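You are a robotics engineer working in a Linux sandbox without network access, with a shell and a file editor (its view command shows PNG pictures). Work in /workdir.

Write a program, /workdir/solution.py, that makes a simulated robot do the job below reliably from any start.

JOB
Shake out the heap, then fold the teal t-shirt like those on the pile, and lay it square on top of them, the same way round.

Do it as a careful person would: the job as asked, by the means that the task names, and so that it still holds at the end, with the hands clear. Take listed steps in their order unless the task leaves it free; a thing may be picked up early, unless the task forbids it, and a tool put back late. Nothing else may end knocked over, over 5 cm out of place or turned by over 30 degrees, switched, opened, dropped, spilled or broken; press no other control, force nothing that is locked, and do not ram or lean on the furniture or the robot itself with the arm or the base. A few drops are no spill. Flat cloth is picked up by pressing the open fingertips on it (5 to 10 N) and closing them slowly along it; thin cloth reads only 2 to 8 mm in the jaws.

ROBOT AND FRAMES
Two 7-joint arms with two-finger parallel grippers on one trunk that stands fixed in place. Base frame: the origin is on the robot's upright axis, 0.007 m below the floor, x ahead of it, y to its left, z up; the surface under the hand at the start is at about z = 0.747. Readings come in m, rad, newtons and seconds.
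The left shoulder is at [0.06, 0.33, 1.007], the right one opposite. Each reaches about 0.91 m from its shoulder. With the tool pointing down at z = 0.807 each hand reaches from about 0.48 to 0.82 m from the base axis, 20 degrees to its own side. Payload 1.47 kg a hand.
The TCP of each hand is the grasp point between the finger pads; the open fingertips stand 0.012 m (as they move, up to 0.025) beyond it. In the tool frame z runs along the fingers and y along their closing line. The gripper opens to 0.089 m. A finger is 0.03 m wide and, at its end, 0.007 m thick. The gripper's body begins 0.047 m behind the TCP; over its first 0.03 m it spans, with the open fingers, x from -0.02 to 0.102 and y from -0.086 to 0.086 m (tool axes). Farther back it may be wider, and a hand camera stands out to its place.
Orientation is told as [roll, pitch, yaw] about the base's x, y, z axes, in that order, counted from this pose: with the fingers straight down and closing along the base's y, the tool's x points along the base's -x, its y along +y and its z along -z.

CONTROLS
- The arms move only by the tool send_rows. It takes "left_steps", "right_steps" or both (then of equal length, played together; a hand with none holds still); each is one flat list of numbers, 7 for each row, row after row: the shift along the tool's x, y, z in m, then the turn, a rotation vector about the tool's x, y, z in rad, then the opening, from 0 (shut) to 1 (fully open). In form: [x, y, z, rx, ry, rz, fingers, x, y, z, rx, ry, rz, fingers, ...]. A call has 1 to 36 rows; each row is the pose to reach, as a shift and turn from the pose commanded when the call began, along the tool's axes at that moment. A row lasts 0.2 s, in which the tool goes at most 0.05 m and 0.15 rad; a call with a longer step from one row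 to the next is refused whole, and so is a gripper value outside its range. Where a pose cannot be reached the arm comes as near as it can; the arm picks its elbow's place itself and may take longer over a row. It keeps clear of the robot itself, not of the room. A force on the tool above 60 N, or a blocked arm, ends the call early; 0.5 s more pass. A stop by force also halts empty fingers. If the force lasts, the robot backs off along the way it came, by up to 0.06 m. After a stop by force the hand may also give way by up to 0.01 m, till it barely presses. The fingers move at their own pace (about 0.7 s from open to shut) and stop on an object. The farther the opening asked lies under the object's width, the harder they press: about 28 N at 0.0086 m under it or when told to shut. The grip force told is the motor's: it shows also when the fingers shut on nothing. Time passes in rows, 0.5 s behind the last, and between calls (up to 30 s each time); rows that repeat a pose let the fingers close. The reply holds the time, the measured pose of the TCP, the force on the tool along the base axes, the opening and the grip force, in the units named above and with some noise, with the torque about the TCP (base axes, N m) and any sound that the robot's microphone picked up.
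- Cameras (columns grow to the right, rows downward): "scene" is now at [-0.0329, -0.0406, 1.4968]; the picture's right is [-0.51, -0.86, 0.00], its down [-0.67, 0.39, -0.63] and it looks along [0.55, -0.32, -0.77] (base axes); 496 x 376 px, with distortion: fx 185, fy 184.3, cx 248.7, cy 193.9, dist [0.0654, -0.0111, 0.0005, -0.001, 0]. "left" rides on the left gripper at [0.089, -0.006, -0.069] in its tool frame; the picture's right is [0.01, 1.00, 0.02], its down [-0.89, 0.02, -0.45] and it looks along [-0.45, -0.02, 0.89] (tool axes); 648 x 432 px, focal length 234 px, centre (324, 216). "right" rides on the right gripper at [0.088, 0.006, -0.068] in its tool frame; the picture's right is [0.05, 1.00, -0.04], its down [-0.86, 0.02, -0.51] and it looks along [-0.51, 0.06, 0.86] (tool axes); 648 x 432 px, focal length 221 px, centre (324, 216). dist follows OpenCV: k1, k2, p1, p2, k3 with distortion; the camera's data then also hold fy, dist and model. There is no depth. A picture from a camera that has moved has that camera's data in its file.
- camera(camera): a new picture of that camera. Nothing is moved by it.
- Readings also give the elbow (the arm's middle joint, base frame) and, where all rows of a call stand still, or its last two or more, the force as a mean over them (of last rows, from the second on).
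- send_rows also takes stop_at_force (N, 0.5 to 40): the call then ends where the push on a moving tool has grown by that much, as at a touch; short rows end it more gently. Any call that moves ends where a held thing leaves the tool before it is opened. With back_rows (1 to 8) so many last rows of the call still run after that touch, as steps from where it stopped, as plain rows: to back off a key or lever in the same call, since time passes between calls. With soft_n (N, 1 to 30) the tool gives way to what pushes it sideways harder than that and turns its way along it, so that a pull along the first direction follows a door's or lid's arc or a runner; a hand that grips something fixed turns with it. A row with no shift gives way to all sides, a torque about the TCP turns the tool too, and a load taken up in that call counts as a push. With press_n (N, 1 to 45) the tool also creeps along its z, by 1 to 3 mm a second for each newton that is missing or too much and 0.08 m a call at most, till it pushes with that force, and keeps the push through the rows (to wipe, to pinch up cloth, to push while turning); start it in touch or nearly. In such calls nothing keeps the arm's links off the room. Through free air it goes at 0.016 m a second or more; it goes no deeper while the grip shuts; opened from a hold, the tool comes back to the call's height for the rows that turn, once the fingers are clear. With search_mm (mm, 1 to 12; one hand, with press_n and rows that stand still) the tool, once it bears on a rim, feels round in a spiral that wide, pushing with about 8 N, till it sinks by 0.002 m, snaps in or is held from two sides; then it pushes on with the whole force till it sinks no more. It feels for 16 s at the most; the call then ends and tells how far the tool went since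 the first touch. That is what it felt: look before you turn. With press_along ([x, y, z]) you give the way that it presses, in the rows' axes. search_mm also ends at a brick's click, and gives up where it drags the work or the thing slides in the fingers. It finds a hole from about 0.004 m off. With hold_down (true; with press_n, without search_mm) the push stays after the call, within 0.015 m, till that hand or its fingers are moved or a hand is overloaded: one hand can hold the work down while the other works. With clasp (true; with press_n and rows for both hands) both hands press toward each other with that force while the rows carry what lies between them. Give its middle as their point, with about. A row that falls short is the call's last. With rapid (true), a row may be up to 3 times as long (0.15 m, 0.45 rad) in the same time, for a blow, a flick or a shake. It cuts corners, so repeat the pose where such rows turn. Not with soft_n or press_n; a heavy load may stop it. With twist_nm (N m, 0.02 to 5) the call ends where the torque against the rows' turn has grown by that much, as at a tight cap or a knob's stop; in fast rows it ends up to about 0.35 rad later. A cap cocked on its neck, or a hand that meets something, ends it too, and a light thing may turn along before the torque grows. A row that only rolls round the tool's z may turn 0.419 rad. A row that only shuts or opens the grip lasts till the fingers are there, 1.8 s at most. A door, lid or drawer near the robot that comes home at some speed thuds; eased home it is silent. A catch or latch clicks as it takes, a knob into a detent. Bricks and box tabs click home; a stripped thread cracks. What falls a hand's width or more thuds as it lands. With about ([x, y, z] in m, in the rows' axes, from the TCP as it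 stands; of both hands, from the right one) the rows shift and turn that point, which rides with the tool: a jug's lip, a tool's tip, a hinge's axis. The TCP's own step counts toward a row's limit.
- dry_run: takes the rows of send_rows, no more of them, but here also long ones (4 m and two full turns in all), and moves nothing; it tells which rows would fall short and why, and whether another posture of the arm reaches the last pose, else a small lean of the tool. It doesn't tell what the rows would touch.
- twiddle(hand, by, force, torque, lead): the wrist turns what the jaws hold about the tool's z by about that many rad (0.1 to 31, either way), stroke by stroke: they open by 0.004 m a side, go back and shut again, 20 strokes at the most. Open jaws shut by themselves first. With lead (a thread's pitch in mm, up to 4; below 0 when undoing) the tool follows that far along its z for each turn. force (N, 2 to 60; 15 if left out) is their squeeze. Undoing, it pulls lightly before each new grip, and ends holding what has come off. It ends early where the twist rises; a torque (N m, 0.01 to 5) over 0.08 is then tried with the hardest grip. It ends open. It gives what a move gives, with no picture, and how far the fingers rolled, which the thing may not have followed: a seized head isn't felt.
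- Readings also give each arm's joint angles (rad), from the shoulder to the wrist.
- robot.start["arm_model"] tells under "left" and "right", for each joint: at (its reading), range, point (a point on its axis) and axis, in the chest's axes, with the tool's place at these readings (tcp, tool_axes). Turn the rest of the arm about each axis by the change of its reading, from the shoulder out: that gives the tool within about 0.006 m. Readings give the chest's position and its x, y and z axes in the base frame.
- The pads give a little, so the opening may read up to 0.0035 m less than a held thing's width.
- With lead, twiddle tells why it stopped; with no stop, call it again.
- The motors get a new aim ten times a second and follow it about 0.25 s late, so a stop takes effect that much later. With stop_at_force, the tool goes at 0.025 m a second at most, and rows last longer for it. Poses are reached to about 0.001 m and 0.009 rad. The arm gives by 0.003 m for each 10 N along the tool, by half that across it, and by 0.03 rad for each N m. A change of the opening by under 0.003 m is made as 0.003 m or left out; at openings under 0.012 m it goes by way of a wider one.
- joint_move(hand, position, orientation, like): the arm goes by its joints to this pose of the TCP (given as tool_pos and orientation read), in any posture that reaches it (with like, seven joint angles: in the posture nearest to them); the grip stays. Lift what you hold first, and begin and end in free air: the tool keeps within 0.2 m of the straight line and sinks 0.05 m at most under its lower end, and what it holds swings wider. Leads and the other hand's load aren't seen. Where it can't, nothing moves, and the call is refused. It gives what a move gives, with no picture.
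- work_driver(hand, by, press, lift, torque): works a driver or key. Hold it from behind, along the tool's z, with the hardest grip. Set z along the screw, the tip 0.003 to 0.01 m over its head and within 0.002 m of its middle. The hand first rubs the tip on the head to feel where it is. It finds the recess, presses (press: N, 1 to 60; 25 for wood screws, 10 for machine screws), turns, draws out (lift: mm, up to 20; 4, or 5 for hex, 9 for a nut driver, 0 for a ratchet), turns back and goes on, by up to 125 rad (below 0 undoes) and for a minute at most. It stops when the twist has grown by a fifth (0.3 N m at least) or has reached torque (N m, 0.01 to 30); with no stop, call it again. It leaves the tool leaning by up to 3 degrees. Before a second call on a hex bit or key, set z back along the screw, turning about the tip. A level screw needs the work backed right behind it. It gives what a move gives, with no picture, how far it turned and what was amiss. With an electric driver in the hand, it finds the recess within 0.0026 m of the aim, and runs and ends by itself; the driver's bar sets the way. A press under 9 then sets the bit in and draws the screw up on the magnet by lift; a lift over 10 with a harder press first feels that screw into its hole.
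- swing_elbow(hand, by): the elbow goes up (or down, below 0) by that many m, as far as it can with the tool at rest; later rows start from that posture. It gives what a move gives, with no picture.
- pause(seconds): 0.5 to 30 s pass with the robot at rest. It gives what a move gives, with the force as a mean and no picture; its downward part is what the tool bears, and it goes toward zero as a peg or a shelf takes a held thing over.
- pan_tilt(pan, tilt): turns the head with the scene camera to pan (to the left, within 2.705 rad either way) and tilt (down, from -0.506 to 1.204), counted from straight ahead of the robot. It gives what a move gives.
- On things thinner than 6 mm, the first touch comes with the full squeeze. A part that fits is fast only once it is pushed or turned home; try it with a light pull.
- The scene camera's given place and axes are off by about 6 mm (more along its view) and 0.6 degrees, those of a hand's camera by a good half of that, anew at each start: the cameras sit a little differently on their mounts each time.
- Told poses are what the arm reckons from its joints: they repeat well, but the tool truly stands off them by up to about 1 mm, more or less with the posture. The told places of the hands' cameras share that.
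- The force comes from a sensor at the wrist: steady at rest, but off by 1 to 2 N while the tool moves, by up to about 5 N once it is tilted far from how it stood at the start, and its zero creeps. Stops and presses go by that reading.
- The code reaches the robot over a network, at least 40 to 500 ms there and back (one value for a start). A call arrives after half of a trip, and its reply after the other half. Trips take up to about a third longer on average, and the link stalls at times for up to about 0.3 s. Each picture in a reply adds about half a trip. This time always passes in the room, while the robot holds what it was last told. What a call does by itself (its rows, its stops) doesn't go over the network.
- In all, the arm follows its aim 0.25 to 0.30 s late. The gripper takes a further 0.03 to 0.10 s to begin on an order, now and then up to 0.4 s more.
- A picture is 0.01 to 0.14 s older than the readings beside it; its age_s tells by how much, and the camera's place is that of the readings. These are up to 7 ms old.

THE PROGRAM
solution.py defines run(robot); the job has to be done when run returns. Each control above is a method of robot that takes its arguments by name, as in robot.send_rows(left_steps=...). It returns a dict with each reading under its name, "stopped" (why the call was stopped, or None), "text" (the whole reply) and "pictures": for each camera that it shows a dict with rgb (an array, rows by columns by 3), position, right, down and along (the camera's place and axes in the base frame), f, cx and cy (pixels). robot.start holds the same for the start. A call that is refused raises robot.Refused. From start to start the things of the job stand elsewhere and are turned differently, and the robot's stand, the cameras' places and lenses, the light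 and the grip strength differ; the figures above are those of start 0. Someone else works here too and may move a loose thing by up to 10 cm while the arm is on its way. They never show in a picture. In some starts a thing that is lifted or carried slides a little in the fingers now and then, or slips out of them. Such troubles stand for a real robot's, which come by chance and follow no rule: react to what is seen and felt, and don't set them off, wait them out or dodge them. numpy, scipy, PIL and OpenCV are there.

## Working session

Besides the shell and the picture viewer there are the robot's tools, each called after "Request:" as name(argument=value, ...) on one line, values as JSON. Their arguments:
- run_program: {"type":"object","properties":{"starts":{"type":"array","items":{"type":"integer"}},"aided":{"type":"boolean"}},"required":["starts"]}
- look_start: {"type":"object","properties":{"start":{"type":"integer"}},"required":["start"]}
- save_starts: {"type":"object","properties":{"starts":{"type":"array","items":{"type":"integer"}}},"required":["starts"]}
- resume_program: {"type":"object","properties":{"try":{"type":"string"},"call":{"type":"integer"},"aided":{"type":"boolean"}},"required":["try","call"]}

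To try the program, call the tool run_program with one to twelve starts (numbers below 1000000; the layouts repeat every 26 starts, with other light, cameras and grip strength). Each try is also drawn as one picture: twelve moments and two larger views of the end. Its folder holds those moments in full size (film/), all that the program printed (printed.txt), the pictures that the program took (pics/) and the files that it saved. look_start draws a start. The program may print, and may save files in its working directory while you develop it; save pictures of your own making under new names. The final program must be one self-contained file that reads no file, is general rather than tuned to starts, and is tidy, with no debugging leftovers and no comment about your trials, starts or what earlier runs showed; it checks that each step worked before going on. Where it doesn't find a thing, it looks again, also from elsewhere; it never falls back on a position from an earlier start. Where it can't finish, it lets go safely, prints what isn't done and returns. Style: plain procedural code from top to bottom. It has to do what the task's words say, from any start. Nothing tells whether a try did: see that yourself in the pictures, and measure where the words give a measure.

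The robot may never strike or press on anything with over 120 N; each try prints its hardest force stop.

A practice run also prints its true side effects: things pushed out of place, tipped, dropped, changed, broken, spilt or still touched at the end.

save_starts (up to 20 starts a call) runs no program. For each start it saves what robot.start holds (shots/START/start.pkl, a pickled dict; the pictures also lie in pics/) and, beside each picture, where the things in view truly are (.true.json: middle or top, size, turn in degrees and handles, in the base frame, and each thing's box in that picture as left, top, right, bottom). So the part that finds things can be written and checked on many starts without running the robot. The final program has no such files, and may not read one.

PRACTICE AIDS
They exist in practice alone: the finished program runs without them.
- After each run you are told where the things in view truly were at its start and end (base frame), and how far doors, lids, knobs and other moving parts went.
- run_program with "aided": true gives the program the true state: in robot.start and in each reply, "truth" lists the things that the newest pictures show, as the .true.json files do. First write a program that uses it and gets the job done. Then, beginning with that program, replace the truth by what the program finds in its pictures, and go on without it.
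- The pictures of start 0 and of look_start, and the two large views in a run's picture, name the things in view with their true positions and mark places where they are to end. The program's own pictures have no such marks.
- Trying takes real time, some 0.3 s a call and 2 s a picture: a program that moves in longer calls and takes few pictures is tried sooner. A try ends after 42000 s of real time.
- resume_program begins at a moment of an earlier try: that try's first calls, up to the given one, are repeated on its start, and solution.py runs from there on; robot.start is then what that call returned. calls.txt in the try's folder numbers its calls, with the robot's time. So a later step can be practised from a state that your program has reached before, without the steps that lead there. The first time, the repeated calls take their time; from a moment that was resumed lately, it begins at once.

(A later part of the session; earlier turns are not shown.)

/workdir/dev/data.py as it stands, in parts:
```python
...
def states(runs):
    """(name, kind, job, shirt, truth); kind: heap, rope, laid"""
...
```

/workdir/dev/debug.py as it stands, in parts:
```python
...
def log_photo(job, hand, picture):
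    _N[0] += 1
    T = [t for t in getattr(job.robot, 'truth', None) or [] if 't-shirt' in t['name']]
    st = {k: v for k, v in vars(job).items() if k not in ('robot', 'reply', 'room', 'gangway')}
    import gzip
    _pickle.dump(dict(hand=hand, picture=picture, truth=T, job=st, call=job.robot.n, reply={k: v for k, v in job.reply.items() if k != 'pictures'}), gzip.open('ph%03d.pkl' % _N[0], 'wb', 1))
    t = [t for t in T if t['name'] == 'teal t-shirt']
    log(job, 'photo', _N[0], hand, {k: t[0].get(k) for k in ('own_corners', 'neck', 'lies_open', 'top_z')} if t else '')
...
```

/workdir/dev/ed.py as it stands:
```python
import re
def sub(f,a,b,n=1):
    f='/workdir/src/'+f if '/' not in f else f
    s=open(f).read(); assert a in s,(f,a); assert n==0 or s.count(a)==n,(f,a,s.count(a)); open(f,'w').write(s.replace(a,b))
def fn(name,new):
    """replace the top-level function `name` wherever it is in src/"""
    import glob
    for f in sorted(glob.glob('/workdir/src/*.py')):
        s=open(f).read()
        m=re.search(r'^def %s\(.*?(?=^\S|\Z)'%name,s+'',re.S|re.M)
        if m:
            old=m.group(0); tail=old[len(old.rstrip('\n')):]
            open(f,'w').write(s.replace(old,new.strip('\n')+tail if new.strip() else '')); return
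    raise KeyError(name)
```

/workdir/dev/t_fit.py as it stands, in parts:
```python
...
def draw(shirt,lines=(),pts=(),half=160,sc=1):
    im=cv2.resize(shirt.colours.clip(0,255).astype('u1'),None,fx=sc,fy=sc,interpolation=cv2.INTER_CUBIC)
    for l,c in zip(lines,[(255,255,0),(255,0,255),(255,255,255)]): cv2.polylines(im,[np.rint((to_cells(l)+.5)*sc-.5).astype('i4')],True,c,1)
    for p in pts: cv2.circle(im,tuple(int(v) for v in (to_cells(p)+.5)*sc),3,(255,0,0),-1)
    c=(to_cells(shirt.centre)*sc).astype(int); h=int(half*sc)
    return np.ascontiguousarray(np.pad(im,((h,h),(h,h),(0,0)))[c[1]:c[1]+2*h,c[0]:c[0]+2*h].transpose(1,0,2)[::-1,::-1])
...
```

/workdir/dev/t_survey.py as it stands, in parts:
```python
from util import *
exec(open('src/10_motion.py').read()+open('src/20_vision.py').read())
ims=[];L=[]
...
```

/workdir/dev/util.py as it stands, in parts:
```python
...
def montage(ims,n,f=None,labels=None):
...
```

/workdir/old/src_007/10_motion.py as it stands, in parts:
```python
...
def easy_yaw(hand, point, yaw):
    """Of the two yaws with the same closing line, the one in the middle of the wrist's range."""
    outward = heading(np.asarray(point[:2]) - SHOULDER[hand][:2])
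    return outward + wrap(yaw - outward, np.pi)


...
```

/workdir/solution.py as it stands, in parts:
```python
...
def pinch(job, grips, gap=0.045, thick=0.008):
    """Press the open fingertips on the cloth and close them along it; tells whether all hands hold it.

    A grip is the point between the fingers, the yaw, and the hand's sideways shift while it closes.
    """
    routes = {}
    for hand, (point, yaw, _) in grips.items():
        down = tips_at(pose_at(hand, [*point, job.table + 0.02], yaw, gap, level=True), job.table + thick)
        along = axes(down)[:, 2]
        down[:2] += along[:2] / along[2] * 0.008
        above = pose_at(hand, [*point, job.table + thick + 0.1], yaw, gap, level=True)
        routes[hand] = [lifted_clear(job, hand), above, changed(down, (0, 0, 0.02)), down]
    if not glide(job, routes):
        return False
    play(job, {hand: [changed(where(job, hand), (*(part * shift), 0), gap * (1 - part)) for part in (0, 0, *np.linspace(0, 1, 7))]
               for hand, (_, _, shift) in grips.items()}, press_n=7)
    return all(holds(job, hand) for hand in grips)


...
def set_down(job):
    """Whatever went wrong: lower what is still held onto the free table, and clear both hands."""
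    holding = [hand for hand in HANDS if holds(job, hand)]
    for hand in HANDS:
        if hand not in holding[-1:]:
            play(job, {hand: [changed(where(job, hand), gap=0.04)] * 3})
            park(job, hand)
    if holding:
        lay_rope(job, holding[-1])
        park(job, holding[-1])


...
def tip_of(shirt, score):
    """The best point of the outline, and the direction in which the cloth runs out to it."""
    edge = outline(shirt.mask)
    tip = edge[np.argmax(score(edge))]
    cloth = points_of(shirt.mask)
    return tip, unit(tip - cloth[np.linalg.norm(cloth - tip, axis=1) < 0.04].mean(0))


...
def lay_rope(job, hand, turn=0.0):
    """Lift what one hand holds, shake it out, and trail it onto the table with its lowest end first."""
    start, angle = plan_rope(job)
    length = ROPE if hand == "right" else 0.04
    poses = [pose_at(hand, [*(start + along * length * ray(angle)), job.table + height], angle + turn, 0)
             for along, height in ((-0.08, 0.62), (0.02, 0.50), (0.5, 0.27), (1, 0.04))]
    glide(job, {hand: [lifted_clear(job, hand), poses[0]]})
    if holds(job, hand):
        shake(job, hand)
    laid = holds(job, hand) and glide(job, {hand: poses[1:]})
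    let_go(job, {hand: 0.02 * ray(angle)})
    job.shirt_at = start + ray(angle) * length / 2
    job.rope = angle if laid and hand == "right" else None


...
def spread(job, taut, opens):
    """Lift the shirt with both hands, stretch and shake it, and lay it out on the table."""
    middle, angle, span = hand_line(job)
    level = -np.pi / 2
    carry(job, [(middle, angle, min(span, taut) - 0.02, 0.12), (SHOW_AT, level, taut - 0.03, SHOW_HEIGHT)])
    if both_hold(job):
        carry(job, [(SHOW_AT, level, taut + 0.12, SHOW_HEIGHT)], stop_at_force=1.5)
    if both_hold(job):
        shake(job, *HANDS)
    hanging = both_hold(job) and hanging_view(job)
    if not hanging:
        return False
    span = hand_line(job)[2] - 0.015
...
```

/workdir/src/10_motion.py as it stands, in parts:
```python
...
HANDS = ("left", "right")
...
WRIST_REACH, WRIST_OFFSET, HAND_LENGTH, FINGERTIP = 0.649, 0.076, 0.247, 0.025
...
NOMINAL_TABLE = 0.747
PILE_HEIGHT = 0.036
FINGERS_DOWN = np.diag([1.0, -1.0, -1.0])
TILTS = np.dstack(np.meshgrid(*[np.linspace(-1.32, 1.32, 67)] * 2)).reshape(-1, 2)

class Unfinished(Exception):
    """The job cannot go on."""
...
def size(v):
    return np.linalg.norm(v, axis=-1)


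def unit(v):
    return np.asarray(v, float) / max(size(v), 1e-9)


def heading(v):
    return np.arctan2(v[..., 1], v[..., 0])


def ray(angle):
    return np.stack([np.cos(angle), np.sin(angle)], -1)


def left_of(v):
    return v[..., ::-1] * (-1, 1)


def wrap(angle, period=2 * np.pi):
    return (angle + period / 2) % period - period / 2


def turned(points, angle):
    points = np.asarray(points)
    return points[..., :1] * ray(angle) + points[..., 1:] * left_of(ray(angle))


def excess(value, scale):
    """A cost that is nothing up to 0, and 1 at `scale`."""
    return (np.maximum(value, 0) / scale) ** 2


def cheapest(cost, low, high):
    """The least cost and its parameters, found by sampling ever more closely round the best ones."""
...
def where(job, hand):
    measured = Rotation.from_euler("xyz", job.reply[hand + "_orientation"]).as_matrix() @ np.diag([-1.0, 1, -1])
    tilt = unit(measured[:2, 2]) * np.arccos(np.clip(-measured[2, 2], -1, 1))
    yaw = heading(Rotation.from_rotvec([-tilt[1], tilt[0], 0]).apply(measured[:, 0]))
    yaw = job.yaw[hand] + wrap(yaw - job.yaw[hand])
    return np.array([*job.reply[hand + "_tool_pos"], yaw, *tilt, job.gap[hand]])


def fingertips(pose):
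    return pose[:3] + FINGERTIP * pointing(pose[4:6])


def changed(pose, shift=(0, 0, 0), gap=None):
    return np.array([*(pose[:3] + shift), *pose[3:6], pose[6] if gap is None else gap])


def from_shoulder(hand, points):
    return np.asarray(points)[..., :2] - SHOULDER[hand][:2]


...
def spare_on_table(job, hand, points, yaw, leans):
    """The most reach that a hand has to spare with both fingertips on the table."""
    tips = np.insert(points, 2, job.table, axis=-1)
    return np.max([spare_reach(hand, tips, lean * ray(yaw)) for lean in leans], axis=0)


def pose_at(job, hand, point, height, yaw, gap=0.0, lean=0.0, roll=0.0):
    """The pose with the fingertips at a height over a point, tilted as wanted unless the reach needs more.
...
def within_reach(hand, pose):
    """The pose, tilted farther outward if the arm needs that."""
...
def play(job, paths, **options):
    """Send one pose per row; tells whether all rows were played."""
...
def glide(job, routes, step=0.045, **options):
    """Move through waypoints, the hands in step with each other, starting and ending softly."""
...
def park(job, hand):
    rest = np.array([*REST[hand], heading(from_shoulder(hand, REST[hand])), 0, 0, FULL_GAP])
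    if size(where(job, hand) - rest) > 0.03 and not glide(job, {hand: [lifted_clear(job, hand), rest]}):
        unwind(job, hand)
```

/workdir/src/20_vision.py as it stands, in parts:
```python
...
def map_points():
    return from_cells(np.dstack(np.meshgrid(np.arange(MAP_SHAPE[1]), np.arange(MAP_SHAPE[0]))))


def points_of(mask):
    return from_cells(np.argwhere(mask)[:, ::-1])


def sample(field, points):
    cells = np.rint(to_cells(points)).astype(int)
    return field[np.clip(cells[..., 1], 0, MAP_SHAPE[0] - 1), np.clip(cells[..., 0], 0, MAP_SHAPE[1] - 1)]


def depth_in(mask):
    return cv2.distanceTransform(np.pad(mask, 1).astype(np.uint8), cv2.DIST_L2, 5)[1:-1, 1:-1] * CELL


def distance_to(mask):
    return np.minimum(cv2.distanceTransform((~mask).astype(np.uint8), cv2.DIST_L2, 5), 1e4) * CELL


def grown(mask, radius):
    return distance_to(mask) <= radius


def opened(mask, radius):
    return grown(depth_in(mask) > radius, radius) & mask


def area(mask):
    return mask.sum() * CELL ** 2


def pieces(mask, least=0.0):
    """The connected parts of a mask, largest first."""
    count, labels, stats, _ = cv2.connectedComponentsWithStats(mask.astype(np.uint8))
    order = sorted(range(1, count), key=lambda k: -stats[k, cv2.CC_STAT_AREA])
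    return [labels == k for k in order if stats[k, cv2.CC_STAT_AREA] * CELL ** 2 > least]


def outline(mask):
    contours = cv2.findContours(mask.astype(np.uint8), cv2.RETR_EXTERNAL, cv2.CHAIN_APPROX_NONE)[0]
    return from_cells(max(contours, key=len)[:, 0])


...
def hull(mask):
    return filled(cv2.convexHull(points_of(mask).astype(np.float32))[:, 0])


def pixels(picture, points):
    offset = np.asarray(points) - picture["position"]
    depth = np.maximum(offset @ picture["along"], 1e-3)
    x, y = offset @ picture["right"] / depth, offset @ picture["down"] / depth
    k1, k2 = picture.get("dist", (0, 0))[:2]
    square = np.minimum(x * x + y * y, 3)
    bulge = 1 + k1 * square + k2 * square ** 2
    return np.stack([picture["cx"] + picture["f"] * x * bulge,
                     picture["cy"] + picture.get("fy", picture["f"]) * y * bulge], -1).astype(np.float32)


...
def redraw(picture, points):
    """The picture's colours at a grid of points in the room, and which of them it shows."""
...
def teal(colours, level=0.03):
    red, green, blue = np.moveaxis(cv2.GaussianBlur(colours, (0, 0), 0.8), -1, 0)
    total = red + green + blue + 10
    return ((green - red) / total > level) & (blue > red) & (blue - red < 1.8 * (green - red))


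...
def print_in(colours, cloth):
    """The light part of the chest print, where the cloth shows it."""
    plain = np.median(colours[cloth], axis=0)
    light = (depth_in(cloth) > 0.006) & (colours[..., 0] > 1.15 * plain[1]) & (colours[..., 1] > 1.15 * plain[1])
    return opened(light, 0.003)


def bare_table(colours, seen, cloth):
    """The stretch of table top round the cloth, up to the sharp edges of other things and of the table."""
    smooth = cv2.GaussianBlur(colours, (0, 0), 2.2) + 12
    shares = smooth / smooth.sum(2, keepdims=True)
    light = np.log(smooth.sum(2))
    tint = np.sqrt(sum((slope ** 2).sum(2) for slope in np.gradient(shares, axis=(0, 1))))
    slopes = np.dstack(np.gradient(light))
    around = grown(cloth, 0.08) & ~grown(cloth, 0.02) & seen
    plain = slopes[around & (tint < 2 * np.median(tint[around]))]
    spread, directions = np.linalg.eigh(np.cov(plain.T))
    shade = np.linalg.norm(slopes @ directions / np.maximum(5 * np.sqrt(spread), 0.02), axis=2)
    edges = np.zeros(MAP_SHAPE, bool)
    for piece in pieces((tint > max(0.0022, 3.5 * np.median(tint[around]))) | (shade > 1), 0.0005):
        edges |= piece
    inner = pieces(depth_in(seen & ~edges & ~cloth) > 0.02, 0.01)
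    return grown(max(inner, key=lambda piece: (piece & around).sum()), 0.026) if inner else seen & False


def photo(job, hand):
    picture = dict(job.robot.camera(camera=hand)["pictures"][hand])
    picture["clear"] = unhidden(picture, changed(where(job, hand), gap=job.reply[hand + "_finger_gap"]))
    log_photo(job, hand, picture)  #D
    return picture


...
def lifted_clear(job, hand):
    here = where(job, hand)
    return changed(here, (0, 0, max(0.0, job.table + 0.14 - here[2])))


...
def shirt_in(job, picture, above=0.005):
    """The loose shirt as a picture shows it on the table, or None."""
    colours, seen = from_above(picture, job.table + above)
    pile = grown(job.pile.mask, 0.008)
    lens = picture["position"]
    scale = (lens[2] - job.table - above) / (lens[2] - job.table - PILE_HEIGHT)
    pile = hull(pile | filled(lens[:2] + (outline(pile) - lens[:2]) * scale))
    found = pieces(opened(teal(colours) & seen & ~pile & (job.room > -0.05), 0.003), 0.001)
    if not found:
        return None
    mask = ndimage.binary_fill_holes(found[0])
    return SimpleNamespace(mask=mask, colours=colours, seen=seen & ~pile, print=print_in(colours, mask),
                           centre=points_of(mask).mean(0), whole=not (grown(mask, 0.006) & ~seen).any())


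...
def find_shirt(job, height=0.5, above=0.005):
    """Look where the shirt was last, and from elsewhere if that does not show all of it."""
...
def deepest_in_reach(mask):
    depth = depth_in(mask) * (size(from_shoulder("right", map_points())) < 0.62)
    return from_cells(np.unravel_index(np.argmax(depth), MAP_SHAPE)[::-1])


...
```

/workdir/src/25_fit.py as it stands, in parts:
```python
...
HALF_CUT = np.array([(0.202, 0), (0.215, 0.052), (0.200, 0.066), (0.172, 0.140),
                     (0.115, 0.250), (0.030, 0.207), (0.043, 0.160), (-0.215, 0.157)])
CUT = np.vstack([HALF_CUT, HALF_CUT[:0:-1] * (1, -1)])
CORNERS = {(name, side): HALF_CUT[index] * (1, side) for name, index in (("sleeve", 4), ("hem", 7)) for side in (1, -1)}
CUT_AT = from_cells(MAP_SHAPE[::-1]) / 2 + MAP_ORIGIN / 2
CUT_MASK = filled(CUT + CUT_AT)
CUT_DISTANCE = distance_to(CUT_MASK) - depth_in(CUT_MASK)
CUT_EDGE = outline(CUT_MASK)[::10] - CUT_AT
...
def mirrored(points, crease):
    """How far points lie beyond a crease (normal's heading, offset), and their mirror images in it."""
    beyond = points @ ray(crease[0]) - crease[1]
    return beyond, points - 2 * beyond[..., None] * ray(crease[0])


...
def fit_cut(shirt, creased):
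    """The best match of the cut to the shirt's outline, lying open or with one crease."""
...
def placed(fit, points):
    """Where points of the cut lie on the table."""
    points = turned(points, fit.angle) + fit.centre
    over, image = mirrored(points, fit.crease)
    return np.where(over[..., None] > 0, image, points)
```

View /workdir/view/a.png

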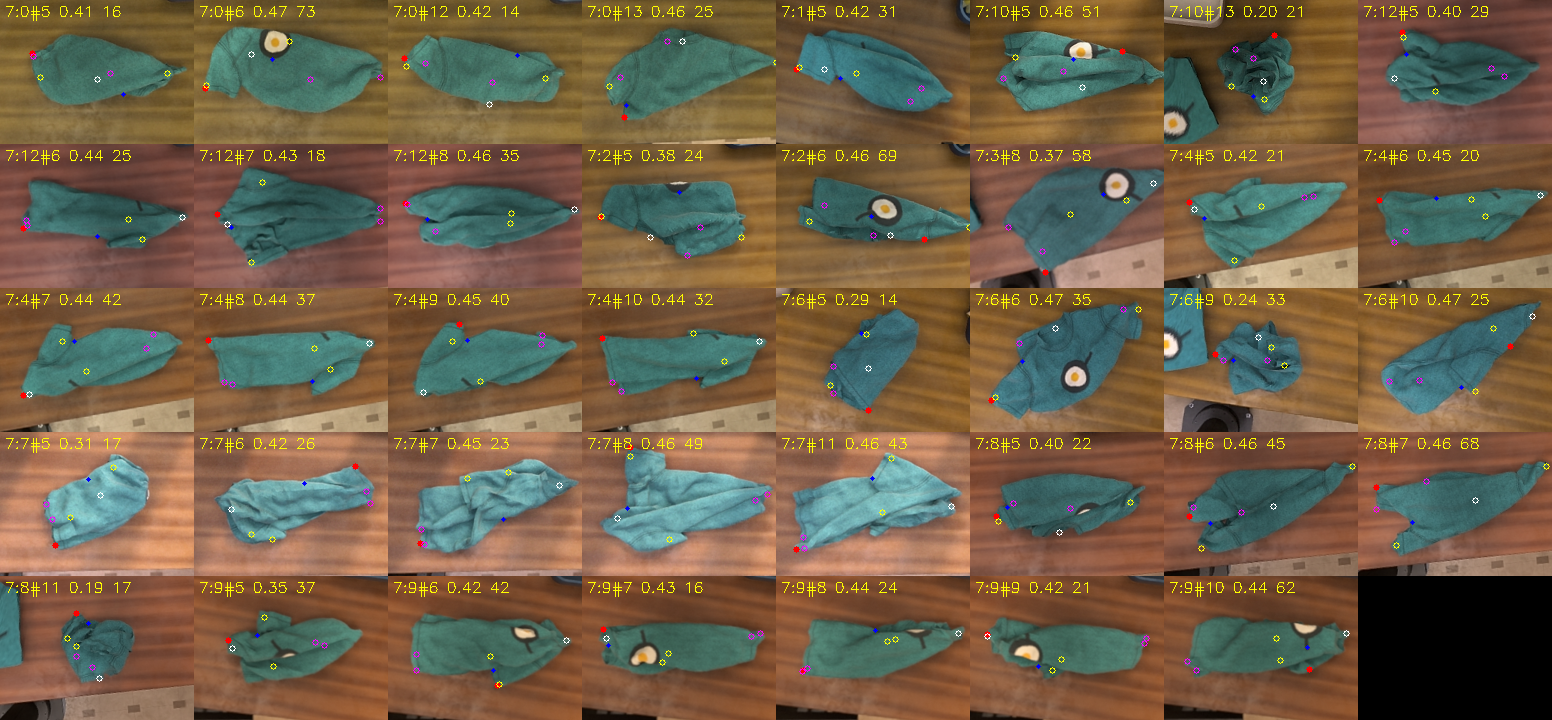

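```bash
cd /workdir && python3 - <<'E'
import sys; sys.path.insert(0,'dev')
from ed import *
sub('20_vision.py','''    mask = ndimage.binary_fill_holes(found[0])
    return SimpleNamespace(mask=mask, colours=colours, seen=seen & ~pile, print''','''    mask = with_print(colours, found[0], seen & ~pile & (job.room > 0))
    return SimpleNamespace(mask=mask, colours=colours, print''')
sub('20_vision.py','def bare_table(','''def with_print(colours, cloth, allowed):
    """The cloth together with its print, which is not teal but is bluer than the table."""
    near = grown(hull(cloth), 0.02) & allowed & ~grown(cloth, 0.003)
    if near.any():
        smooth = cv2.GaussianBlur(colours, (0, 0), 0.8) + 3
        blue = smooth[..., 2] / smooth.sum(2)
        level = np.percentile(blue[near], 40)
        bluer = opened(near & (blue > level + max(0.45 * (np.median(blue[cloth]) - level), 0.04)), 0.003)
        cloth = pieces(cloth | grown(bluer, 0.004) & (grown(cloth, 0.003) | bluer))[0]
    return ndimage.binary_fill_holes(cloth)


def bare_table(''')
E
cat > src/30_unfold.py <<'E'


# ---------------------------------------------------------------- taking and letting go

def holds(job, *hands):
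    return all(job.gap[hand] == 0 and job.reply[hand + "_finger_gap"] > 0.0009 for hand in hands)


def easy_yaw(hand, point, yaw):
    """Of the two yaws with the same closing line, the one in the middle of the wrist's range."""
    outward = heading(from_shoulder(hand, point))
    return outward + wrap(yaw - outward, np.pi)


def pinch_yaw(job, hand, point, yaw):
    """The yaw nearest to the wanted one at which the hand gets both fingertips down to a point."""
    yaws = yaw + np.linspace(0, wrap(heading(from_shoulder(hand, point)) - yaw, np.pi), 12)
    return yaws[np.argmax(np.minimum(spare_on_table(job, hand, point, yaws, (-0.25, 0, 0.3, 0.6)), 0.018))]


def come_down(job, poses):
    return glide(job, {hand: [lifted_clear(job, hand), *(within_reach(hand, changed(pose, (0, 0, rise)))
                                                         for rise in (0.1, 0.02, 0))] for hand, pose in poses.items()})


def pinch(job, poses, shift=(0, 0)):
    """Press the open fingertips on the cloth and close them along it; tells whether all hands hold it."""
    parts = (0, 0, 0, *np.linspace(0, 1, 7), 1)
    if come_down(job, poses):
        play(job, {hand: [changed(pose, part * np.array([*shift, 0]), (1 - part) * pose[6]) for part in parts]
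                   for hand, pose in poses.items()}, press_n=7)
    return holds(job, *poses)


def let_go(job, hands, sweep, gap=0.03):
    """Open the fingers and draw them up out of the cloth, moving by `sweep` meanwhile."""
    stroke = ((0, 0), (0, 0), (0.4, 0.002), (0.8, 0.008), (1, 0.03), (1, 0.07))
    play(job, {hand: [within_reach(hand, changed(where(job, hand), (*(part * sweep), rise), gap))
                      for part, rise in stroke] for hand in hands})


def set_down(job):
    """Whatever went wrong: lower what is still held onto the free table, and clear both hands."""
    holding = [hand for hand in HANDS if holds(job, hand)][-1:]
    for hand in HANDS:
        if hand not in holding:
            play(job, {hand: [changed(where(job, hand), gap=max(job.gap[hand], 0.04))] * 3})
            park(job, hand)
    for hand in holding:
        lay_rope(job, hand)
        park(job, hand)


# ---------------------------------------------------------------- both hands together
# A pair is the left and the right hand's point; its line runs from the first to the second.

def pair_at(middle, line, span):
    return np.stack([middle + side * span / 2 * ray(line) for side in (-1, 1)], -2)


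def line_of(pair):
    return wrap(heading(pair[..., 1, :] - pair[..., 0, :]) + 1.4) - 1.4


def span_of(pair):
    return size(pair[..., 1, :] - pair[..., 0, :])


def hands_at(job):
    return np.array([fingertips(where(job, hand))[:2] for hand in HANDS])


def leans_for(pair):
    """Hands that work close together lean apart."""
    return np.clip((0.27 - span_of(pair)) / 0.1, 0, 1.2)[..., None] * (0.25, -0.09)


def both_at(job, pair, height, gap=0.0, roll=0.0, twists=(0, 0)):
    return {hand: pose_at(job, hand, point, height, line_of(pair) + twist, gap, lean, roll)
            for hand, point, twist, lean in zip(HANDS, pair, twists, leans_for(pair))}


def carry(job, stations, twists=(0, 0), mover=glide, **options):
    poses = [both_at(job, *station, twists=twists) for station in stations]
    return mover(job, {hand: [both[hand] for both in poses] for hand in HANDS}, **options)


def arms_cost(pair):
    """A cost for wrists that come near the other arm, their own shoulder or the end of their turning range."""
    line = line_of(pair)
    wrists = pair - HAND_LENGTH * leans_for(pair)[..., None] * ray(line)[..., None, :]
    cost = 0
    for index, (hand, side) in enumerate(zip(HANDS, (-1, 1))):
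        arm, other = from_shoulder(hand, wrists[..., index, :]), from_shoulder(hand, wrists[..., 1 - index, :])
        ahead, aside = np.moveaxis(turned(other, -heading(arm)), -1, 0)
        cost += excess(0.16 - side * aside - 0.5 * np.maximum(ahead - size(arm), 0), 0.04)
        cost += excess(0.29 - size(arm), 0.04) + excess(np.abs(line - heading(arm)) - 2.7, 0.2)
    return cost + excess(0.14 - span_of(pair), 0.02)


def awkwardness(job, pair):
    """How hard it is to put both hands on the table at once; 1 is about the limit."""
    cost = arms_cost(pair) + excess(0.045 - sample(job.room, pair), 0.025).sum(-1)
    for index, hand in enumerate(HANDS):
        cost += excess(size(from_shoulder(hand, pair[..., index, :])) - 0.68, 0.15) ** 2
    return cost


# ---------------------------------------------------------------- shaking out

ROPE = 0.47
SHOW_AT, SHOW_HEIGHT = np.array([0.50, -0.22]), 0.54
HANG_ORIGIN = np.array([0.60, 0.0])
FLING_GAIN = 0.12
HOLDS = {"hem": (-0.215, 0.157), "sleeve": (0.115, 0.250), "cuff": (0.070, 0.227), "shoulder": (0.178, 0.125)}
# What the left and the right hand take, whether on the same side of the shirt, and how much work that leaves.
PAIRS = [("hem", "cuff", True, 0.0), ("cuff", "hem", True, 0.2), ("hem", "hem", False, 0.4),
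         ("shoulder", "shoulder", False, 0.6), ("sleeve", "sleeve", False, 1.4),
         ("hem", "sleeve", False, 1.6), ("sleeve", "hem", False, 1.6)]


def shake(job, *hands):
    poses = {hand: where(job, hand) for hand in hands}
    play(job, {hand: [changed(pose, (0, 0, -drop)) for drop in (0.08, 0.08, 0, 0, 0.08, 0.08, 0)]
               for hand, pose in poses.items()}, rapid=True)


def tip_of(shirt, score):
    """The best point of the outline, and the direction in which the cloth runs out to it."""
    edge = outline(shirt.mask)
    tip = edge[np.argmax(score(edge))]
    cloth = points_of(shirt.mask)
    return tip, unit(tip - cloth[size(cloth - tip) < 0.04].mean(0))


def plan_rope(job):
    """The start and heading of a free line on the table that begins within the left hand's reach."""
    def cost(plans):
        line = plans[:, None, :2] + np.linspace(0, ROPE + 0.04, 9)[:, None] * ray(plans[:, 2:])
        room = sample(job.room, line)
        lack = np.maximum([0.09, 0.11, 0.13, 0.14, 0.14, 0.14, 0.13, 0.1, 0.08] - room, 0).sum(1)
        left, right = size(from_shoulder("left", line[:, 0])), size(from_shoulder("right", line[:, -1]))
        return (lack - 0.05 * room.mean(1) + 0.3 * np.maximum(left - 0.66, 0) + 3 * np.maximum(left - 0.76, 0)
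                + np.maximum(right - 0.70, 0))

    plan = cheapest(cost, (0.25, -0.6, -2.1), (0.8, 0.3, -0.95))[1]
    return plan[:2], plan[2]


def lay_rope(job, hand, turn=0.0):
    """Lift what one hand holds, shake it out, and trail it onto the table with its lowest end first."""
    start, angle = plan_rope(job)
    length = ROPE if hand == "right" else 0.04
    poses = [pose_at(job, hand, start + along * length * ray(angle), height, angle + turn)
             for along, height in ((-0.08, 0.60), (0.02, 0.48), (0.5, 0.245), (1, 0.015))]
    glide(job, {hand: [lifted_clear(job, hand), poses[0]]})
    if holds(job, hand):
        shake(job, hand)
    laid = holds(job, hand) and glide(job, {hand: poses[1:]})
    let_go(job, [hand], 0.02 * ray(angle))
    job.shirt_at = start + ray(angle) * length / 2
    return ray(angle) if laid else None


def open_pairs(fit):
    """The pairs of holds that lie bare in a fitted shape."""
    def bare(name, point):
        over, image = mirrored(turned(point, fit.angle) + fit.centre, fit.crease)
        covered = sample(CUT_DISTANCE, turned(image - fit.centre, -fit.angle) + CUT_AT) < 0.015
        return not covered or abs(over) < 0.035 and name != "shoulder"

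    found = []
    for *names, same_side, rank in PAIRS:
        for side in (1, -1):
            in_cut = np.array([HOLDS[name] for name in names]) * [(1, side), (1, side if same_side else -side)]
            if all(map(bare, names, in_cut)):
                found.append(SimpleNamespace(names=names, rank=rank, in_cut=in_cut, pair=placed(fit, in_cut)))
    return found


def choose_hold(job, shirt, fit):
    """The best two places to take a recognised shape by, or None."""
    options = []
    for hold in open_pairs(fit):
        points, doubt = [], job.random.uniform(0, 0.4)
        for guess, name in zip(hold.pair, hold.names):
            pointed = name in ("hem", "sleeve")
            tip, out = tip_of(shirt, lambda edge: 0.9 * pointed * edge @ unit(guess - shirt.centre) - size(edge - guess))
            points.append(tip - (0.022 if pointed else 0.014) * out)
            doubt += excess(size(tip - guess) - 0.02, 0.05)
        hold.pair = np.array(points)
        if awkwardness(job, hold.pair) < 1.2:
            options.append((hold.rank + doubt + 0.5 * awkwardness(job, hold.pair), hold))
    return min(options, key=lambda option: option[0])[1] if options else None


def hanging_view(job):
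    """The shirt between the hands, drawn onto the upright plane through them, their middle at HANG_ORIGIN."""
    picture = job.robot.camera(camera="scene")["pictures"]["scene"]
    log_photo(job, "scene", picture)  #D
    middle = np.mean([fingertips(where(job, hand)) for hand in HANDS], axis=0)
    flat = map_points() - HANG_ORIGIN
    points = middle + flat @ [[*ray(line_of(hands_at(job))), 0], [0, 0, 1]]
    colours, seen = redraw(picture, points)
    sight = points - picture["position"]
    drop = job.table + PILE_HEIGHT - picture["position"][2]
    behind = picture["position"] + sight * drop / np.minimum(sight[..., 2:], -1e-3)
    seen &= ~sample(grown(job.pile.mask, 0.02), behind[..., :2]) & (flat[..., 1] < 0.06)
    found = pieces(opened(teal(colours, 0.09) & seen, 0.006), 0.015)
    if not found:
        return None
    mask = found[0]
    for piece in pieces(print_in(colours, ndimage.binary_fill_holes(~opened(~mask, 0.04)))):
        if found[0][grown(piece, 0.02) & ~grown(piece, 0.01)].mean() > 0.5:
            mask = mask | grown(piece, 0.012)
    mask = ndimage.binary_fill_holes(mask)
    return SimpleNamespace(mask=mask, colours=colours, print=print_in(colours, mask), centre=points_of(mask).mean(0))


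def plan_lay(job, shape, span, way, gain, next_step):
    """The cost of laying the hanging shirt down, and the middle and line of the hands at the end of that.

    `shape` is given along the hands' line from its middle, and by depth under it. Way 1 puts the shirt
    beyond the hands, way -1 on the robot's side of them. A fling lands it `gain` farther than the hands go.
    """
    depth = shape[:, 1].max()

    def cost(plans):
        def at(points):
            return plans[:, None, :2] + turned(points * (1, way), plans[:, 2:])

        end, start = (at(np.array([(-span / 2, out), (span / 2, out)])) for out in (0, depth - gain))
        total = excess(0.035 - sample(job.room, at(shape)), 0.012).mean(1)
        total += excess(0.025 - sample(job.gangway, at(shape)), 0.004).mean(1)
        total += excess(0.035 - sample(job.room, end), 0.02).sum(1) + arms_cost(end) + arms_cost(start)
        for index, hand in enumerate(HANDS):
            for pair, limit in ((end, 0.84), (start, 0.85)):
                stretch = size(from_shoulder(hand, pair[:, index]))
                total += 500 * np.maximum(stretch - limit, 0) + 3 * np.maximum(stretch - 0.72, 0)
        return total + next_step(at) + 0.1 * (plans[:, 2] + np.pi / 2) ** 2 + 0.8 * (gain > 0)

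    least, plan = cheapest(cost, (0.2, -0.7, -2.5), (0.85, 0.2, -0.5))
    return least, plan[:2], plan[2], way, gain


def lay_out(job, shape, twists, ways, next_step):
    """Trail the shirt from both hands onto the table, with a fling where the arms are too short for that."""
    span, depth = span_of(hands_at(job)) - 0.012, shape[:, 1].max()
    plans = [plan_lay(job, shape, span, way, gain, next_step)
             for way, gain in ((1, -0.02), (1, FLING_GAIN), (-1, -0.02)) if way in ways]
    _, end, line, way, gain = min(plans, key=lambda plan: plan[0])
    log(job, "LAY", _, end, line, "way", way, "gain", gain, "depth", depth, "span", span, np.array([p[0] for p in plans]))  #D
    out = way * left_of(ray(line))
    job.shirt_at = end + out * depth / 2

    def stations(*steps):
        return [(pair_at(end + out * ahead, line, span), height) for ahead, height in steps]

    far, high = depth - gain, depth + 0.07
    if gain > 0:
        back = max(far - 0.3, -0.03)
        laid = carry(job, stations((back, high)), twists) and carry(job, stations(
            (0.7 * back + 0.3 * far, high), (0.3 * back + 0.7 * far, high), (far, high - 0.02),
            (far - 0.01, high - 0.14), (0.8 * far, max(high - 0.26, 0.08)), (0.6 * far, max(high - 0.37, 0.06)),
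            (0.42 * far, max(high - 0.48, 0.045)), (0.26 * far, 0.025), (0.12 * far, 0.015), (0.03 * far, 0.012),
            (0, 0.01)), twists, play, rapid=True)
    else:
        laid = carry(job, stations((far, high), (far, depth + 0.02), (depth - 0.09, depth - 0.04),
                                   (depth / 2 - 0.05, depth / 2), (0, 0.01)), twists)
    if laid:
        let_go(job, HANDS, -0.01 * out)
        park(job, "left")
    return laid


def spread(job, pair, in_cut=None):
    """Lift the shirt with both hands, stretch and shake it, and lay it out on the table.

    `in_cut` tells where the hands are on a shirt that will hang open; that one is laid on its face.
    """
    line = line_of(pair)
    twists = [pinch_yaw(job, hand, point, line) - line for hand, point in zip(HANDS, pair)]
    if not pinch(job, both_at(job, pair, 0.008, 0.045, twists=twists)):
        return False
    slack, taut = span_of(pair) + (-0.03, 0.12) if in_cut is None else span_of(in_cut) + (-0.09, 0.005)
    if in_cut is not None:
        slack = min(slack, span_of(pair) - 0.02) + 0.02
    carry(job, [(pair_at(pair.mean(0), line, span_of(pair) - 0.02), 0.1),
                (pair_at(SHOW_AT, -np.pi / 2, slack), SHOW_HEIGHT)], twists)
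    if holds(job, *HANDS):
        carry(job, [(pair_at(SHOW_AT, -np.pi / 2, taut), SHOW_HEIGHT)], twists, stop_at_force=1.5)
    if holds(job, *HANDS):
        shake(job, *HANDS)
    hanging = holds(job, *HANDS) and hanging_view(job)
    if not hanging:
        return False
    log(job, "HANG span", span_of(hands_at(job)), "open", area(hanging.mask) / area(CUT_MASK), "print", area(hanging.print), "depth", -outline(hanging.mask)[:, 1].min())  #D
    log_map(job, "hang", hanging.colours, [hanging.mask, hanging.print], [HANG_ORIGIN])  #D
    if in_cut is None:
        fit = fit_cut(hanging, True)
        holds_to_come = open_pairs(fit) if fit.error < 0.012 else []

        def next_hold(at):
            return np.min([hold.rank + np.minimum(awkwardness(job, at((hold.pair - HANG_ORIGIN) * (1, -1))), 3)
                           for hold in holds_to_come] or [0], axis=0)

        return lay_out(job, (outline(hanging.mask)[::16] - HANG_ORIGIN) * (1, -1), twists, (1, -1), next_hold)
    shape, corners = (turned(points - in_cut.mean(0), -line_of(in_cut)) for points in (CUT_EDGE[::2], CUT_CORNERS))
    for points in (shape, corners):
        points[:, 1] = np.abs(points[:, 1]) - 0.015

    def side_folds(at):
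        stretch = size(from_shoulder("right", at(corners)))
        return (excess(stretch - 0.72, 0.08) + excess(0.28 - stretch, 0.06)).sum(1)

    return lay_out(job, shape, twists, [1 if area(hanging.print) > 0.0004 else -1], side_folds)


def lies_open(shirt, fit, leeway):
    """Whether the shirt lies on its face, whole from collar to hem, with its sides and sleeves spread out."""
    missing = sample(distance_to(shirt.mask), placed(fit, CUT_EDGE))
    seen = turned(outline(shirt.mask) - fit.centre, -fit.angle)
    surplus = sample(CUT_DISTANCE, seen + CUT_AT)
    across, on_body = np.abs(CUT_EDGE[:, 1]), CUT_EDGE[:, 0] < 0.02
    flaws = (missing[across < 0.09].max() / 0.016, missing[on_body].max() / 0.035, missing.max() / 0.07,
             surplus[np.abs(seen[:, 1]) < 0.09].max() / 0.02, (1 - area(shirt.mask) / area(CUT_MASK)) / 0.12)
    log(job, "OPEN?", np.array(flaws), "error", fit.error, "print", area(shirt.print))  #D
    return max(flaws) < leeway and area(shirt.print) < 0.0004


def shake_out(job):
    """Work from the heap to a shirt that lies open on its face; returns the view of it and the fitted cut."""
    rope, taken = None, None
    while job.rounds > 0:
        job.rounds -= 1
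        shirt = find_shirt(job)
        fit = fit_cut(shirt, False)
        log_map(job, "flat", shirt.colours, [shirt.mask], [], [placed(fit, CUT_EDGE)])  #D
        if lies_open(shirt, fit, leeway_of(job)):
            return shirt, fit
        if area(shirt.mask) < 0.82 * area(CUT_MASK):
            fit = fit_cut(shirt, True)
            log(job, "CREASED", fit.error)  #D
            hold = fit.error < 0.0063 and choose_hold(job, shirt, fit)
        else:
            hold = choose_hold(job, shirt, fit)
        ends = [] if rope is None else [tip_of(shirt, lambda edge: side * edge @ rope) for side in (-1, 1)]
        pair = np.array([tip - 0.018 * out for tip, out in ends])
        core = distance_to(opened(shirt.mask, min(0.05, 0.8 * depth_in(shirt.mask).max())))

        def prominence(edge):
            cost = 2 * np.maximum(0.05 - sample(job.room, edge), 0)
            cost += np.maximum(np.abs(size(from_shoulder("right", edge)) - 0.53) - 0.26, 0)
            for (end, _), keep_off in zip(ends, (0.06, 0.11)):
                cost += np.maximum(keep_off - np.abs((edge - end) @ rope), 0)
            return sample(core, edge) - cost

        if hold:
            log(job, "PAIR", hold.names, hold.pair.ravel())  #D
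            log_map(job, "pair_" + "_".join(hold.names), shirt.colours, [shirt.mask], hold.pair, [placed(fit, CUT_EDGE)])  #D
            done, rope = spread(job, hold.pair, hold.in_cut if hold.rank < 1 else None), None
        elif ends and span_of(pair) > 0.425 and awkwardness(job, pair) < 1.2:
            log(job, "ENDS", span_of(pair))  #D
            done, rope = spread(job, pair), None
        else:
            tip, out = tip_of(shirt, lambda edge: prominence(edge) + edge @ job.random.normal(0, 0.03, 2))
            if ends and taken != "end" and (taken == "flank" or prominence(tip) < 0.035):
                (tip, out), taken = ends[0], "end"
            else:
                taken = "flank" if ends else None
            log(job, "SINGLE", taken, tip, prominence(tip), span_of(pair) if ends else "")  #D
            log_map(job, "single", shirt.colours, [shirt.mask], [tip])  #D
            yaw = pinch_yaw(job, "right", tip, easy_yaw("right", tip, heading(out)))
            done = pinch(job, {"right": pose_at(job, "right", tip - 0.018 * out, 0.008, yaw, 0.045)})
            rope = lay_rope(job, "right", np.pi * (ray(yaw) @ out < 0)) if done else None
        if not done:
            set_down(job)
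    raise Unfinished("the t-shirt is not folded: it would not come to lie neatly")


def leeway_of(job):
    """The factor on all tolerances, which widen a little as the rounds run out."""
    return np.interp(job.rounds, (0, ROUNDS - 8), (1.6, 1))
E
python3 - <<'E'
import sys; sys.path.insert(0,'/workdir/dev')
from ed import *
sub('25_fit.py','''CORNERS = {(name, side): HALF_CUT[index] * (1, side) for name, index in (("sleeve", 4), ("hem", 7)) for side in (1, -1)}''','CUT_CORNERS = CUT[[4, 7, 8, 11]]')
sub('10_motion.py','PILE_HEIGHT = 0.036\n','PILE_HEIGHT = 0.036\nROUNDS = 26\n')
E
cat > dev/a.py <<'E'
from t_fit import *
import t_fit
exec(''.join(open(f).read() for f in sorted(glob.glob('src/[123]*.py'))))
out=[]
log=lambda job,*a: out.append(a)
log_map=lambda *a:0
S=pickle.load(open('/tmp/states.pkl','rb'))
ims=[];L=[]
for name,kind,sh,T in S:
    if area(sh.mask)<0.7*area(CUT_MASK): continue
    fit=fit_cut(sh,False); ok=lies_open(sh,fit,1) if (job:=None) is None else 0
    print(name,ok,out[-1][1],round(fit.error,4),T['lies_open'],round(area(sh.mask)/area(CUT_MASK),2), turned(np.array(T['neck'][:2])-fit.centre,-fit.angle))
    ims.append(draw(sh,[placed(fit,CUT_EDGE)],[T['neck'][:2]],150,1));L.append(name+' %d'%ok)
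montage(ims,5,'view/a.png',L)
E
python3 dev/a.py
```

```text
6:3#10 False [8.5   5.086 2.543 0.22  2.475] 0.0313 0.67 0.7 [ 0.188 -0.02 ]
6:8#12 False [ 5.892  1.348  1.347 -1.1    2.371] 0.0268 0.71 0.72 [ 0.027 -0.005]
6:9#12 False [ 5.75   0.834  1.314 -0.6    2.015] 0.023 0.75 0.76 [ 0.041 -0.005]
7:0#10 False [ 2.299  1.187  0.886 -0.4    1.348] 0.0158 0.81 0.84 [ 0.176 -0.001]
7:1#11 True [0.75  0.354 0.479 0.22  0.405] 0.0063 0.91 0.95 [ 0.2   -0.018]
7:10#12 False [ 2.949  1.541  0.77  -0.1    1.148] 0.0146 0.82 0.86 [0.203 0.005]
7:2#10 False [ 4.822  0.559  1.102 -0.2    1.266] 0.0153 0.81 0.85 [0.088 0.018]
7:2#13 False [ 1.648  0.468  0.377 -0.42   0.549] 0.0081 0.88 0.93 [ 0.185 -0.005]
7:5#7 False [8.29  5.021 2.511 0.36  2.321] 0.029 0.69 0.72 [ 0.194 -0.014]
7:5#9 False [0.45  0.24  1.164 0.42  0.791] 0.0099 0.86 0.91 [0.204 0.004]
```

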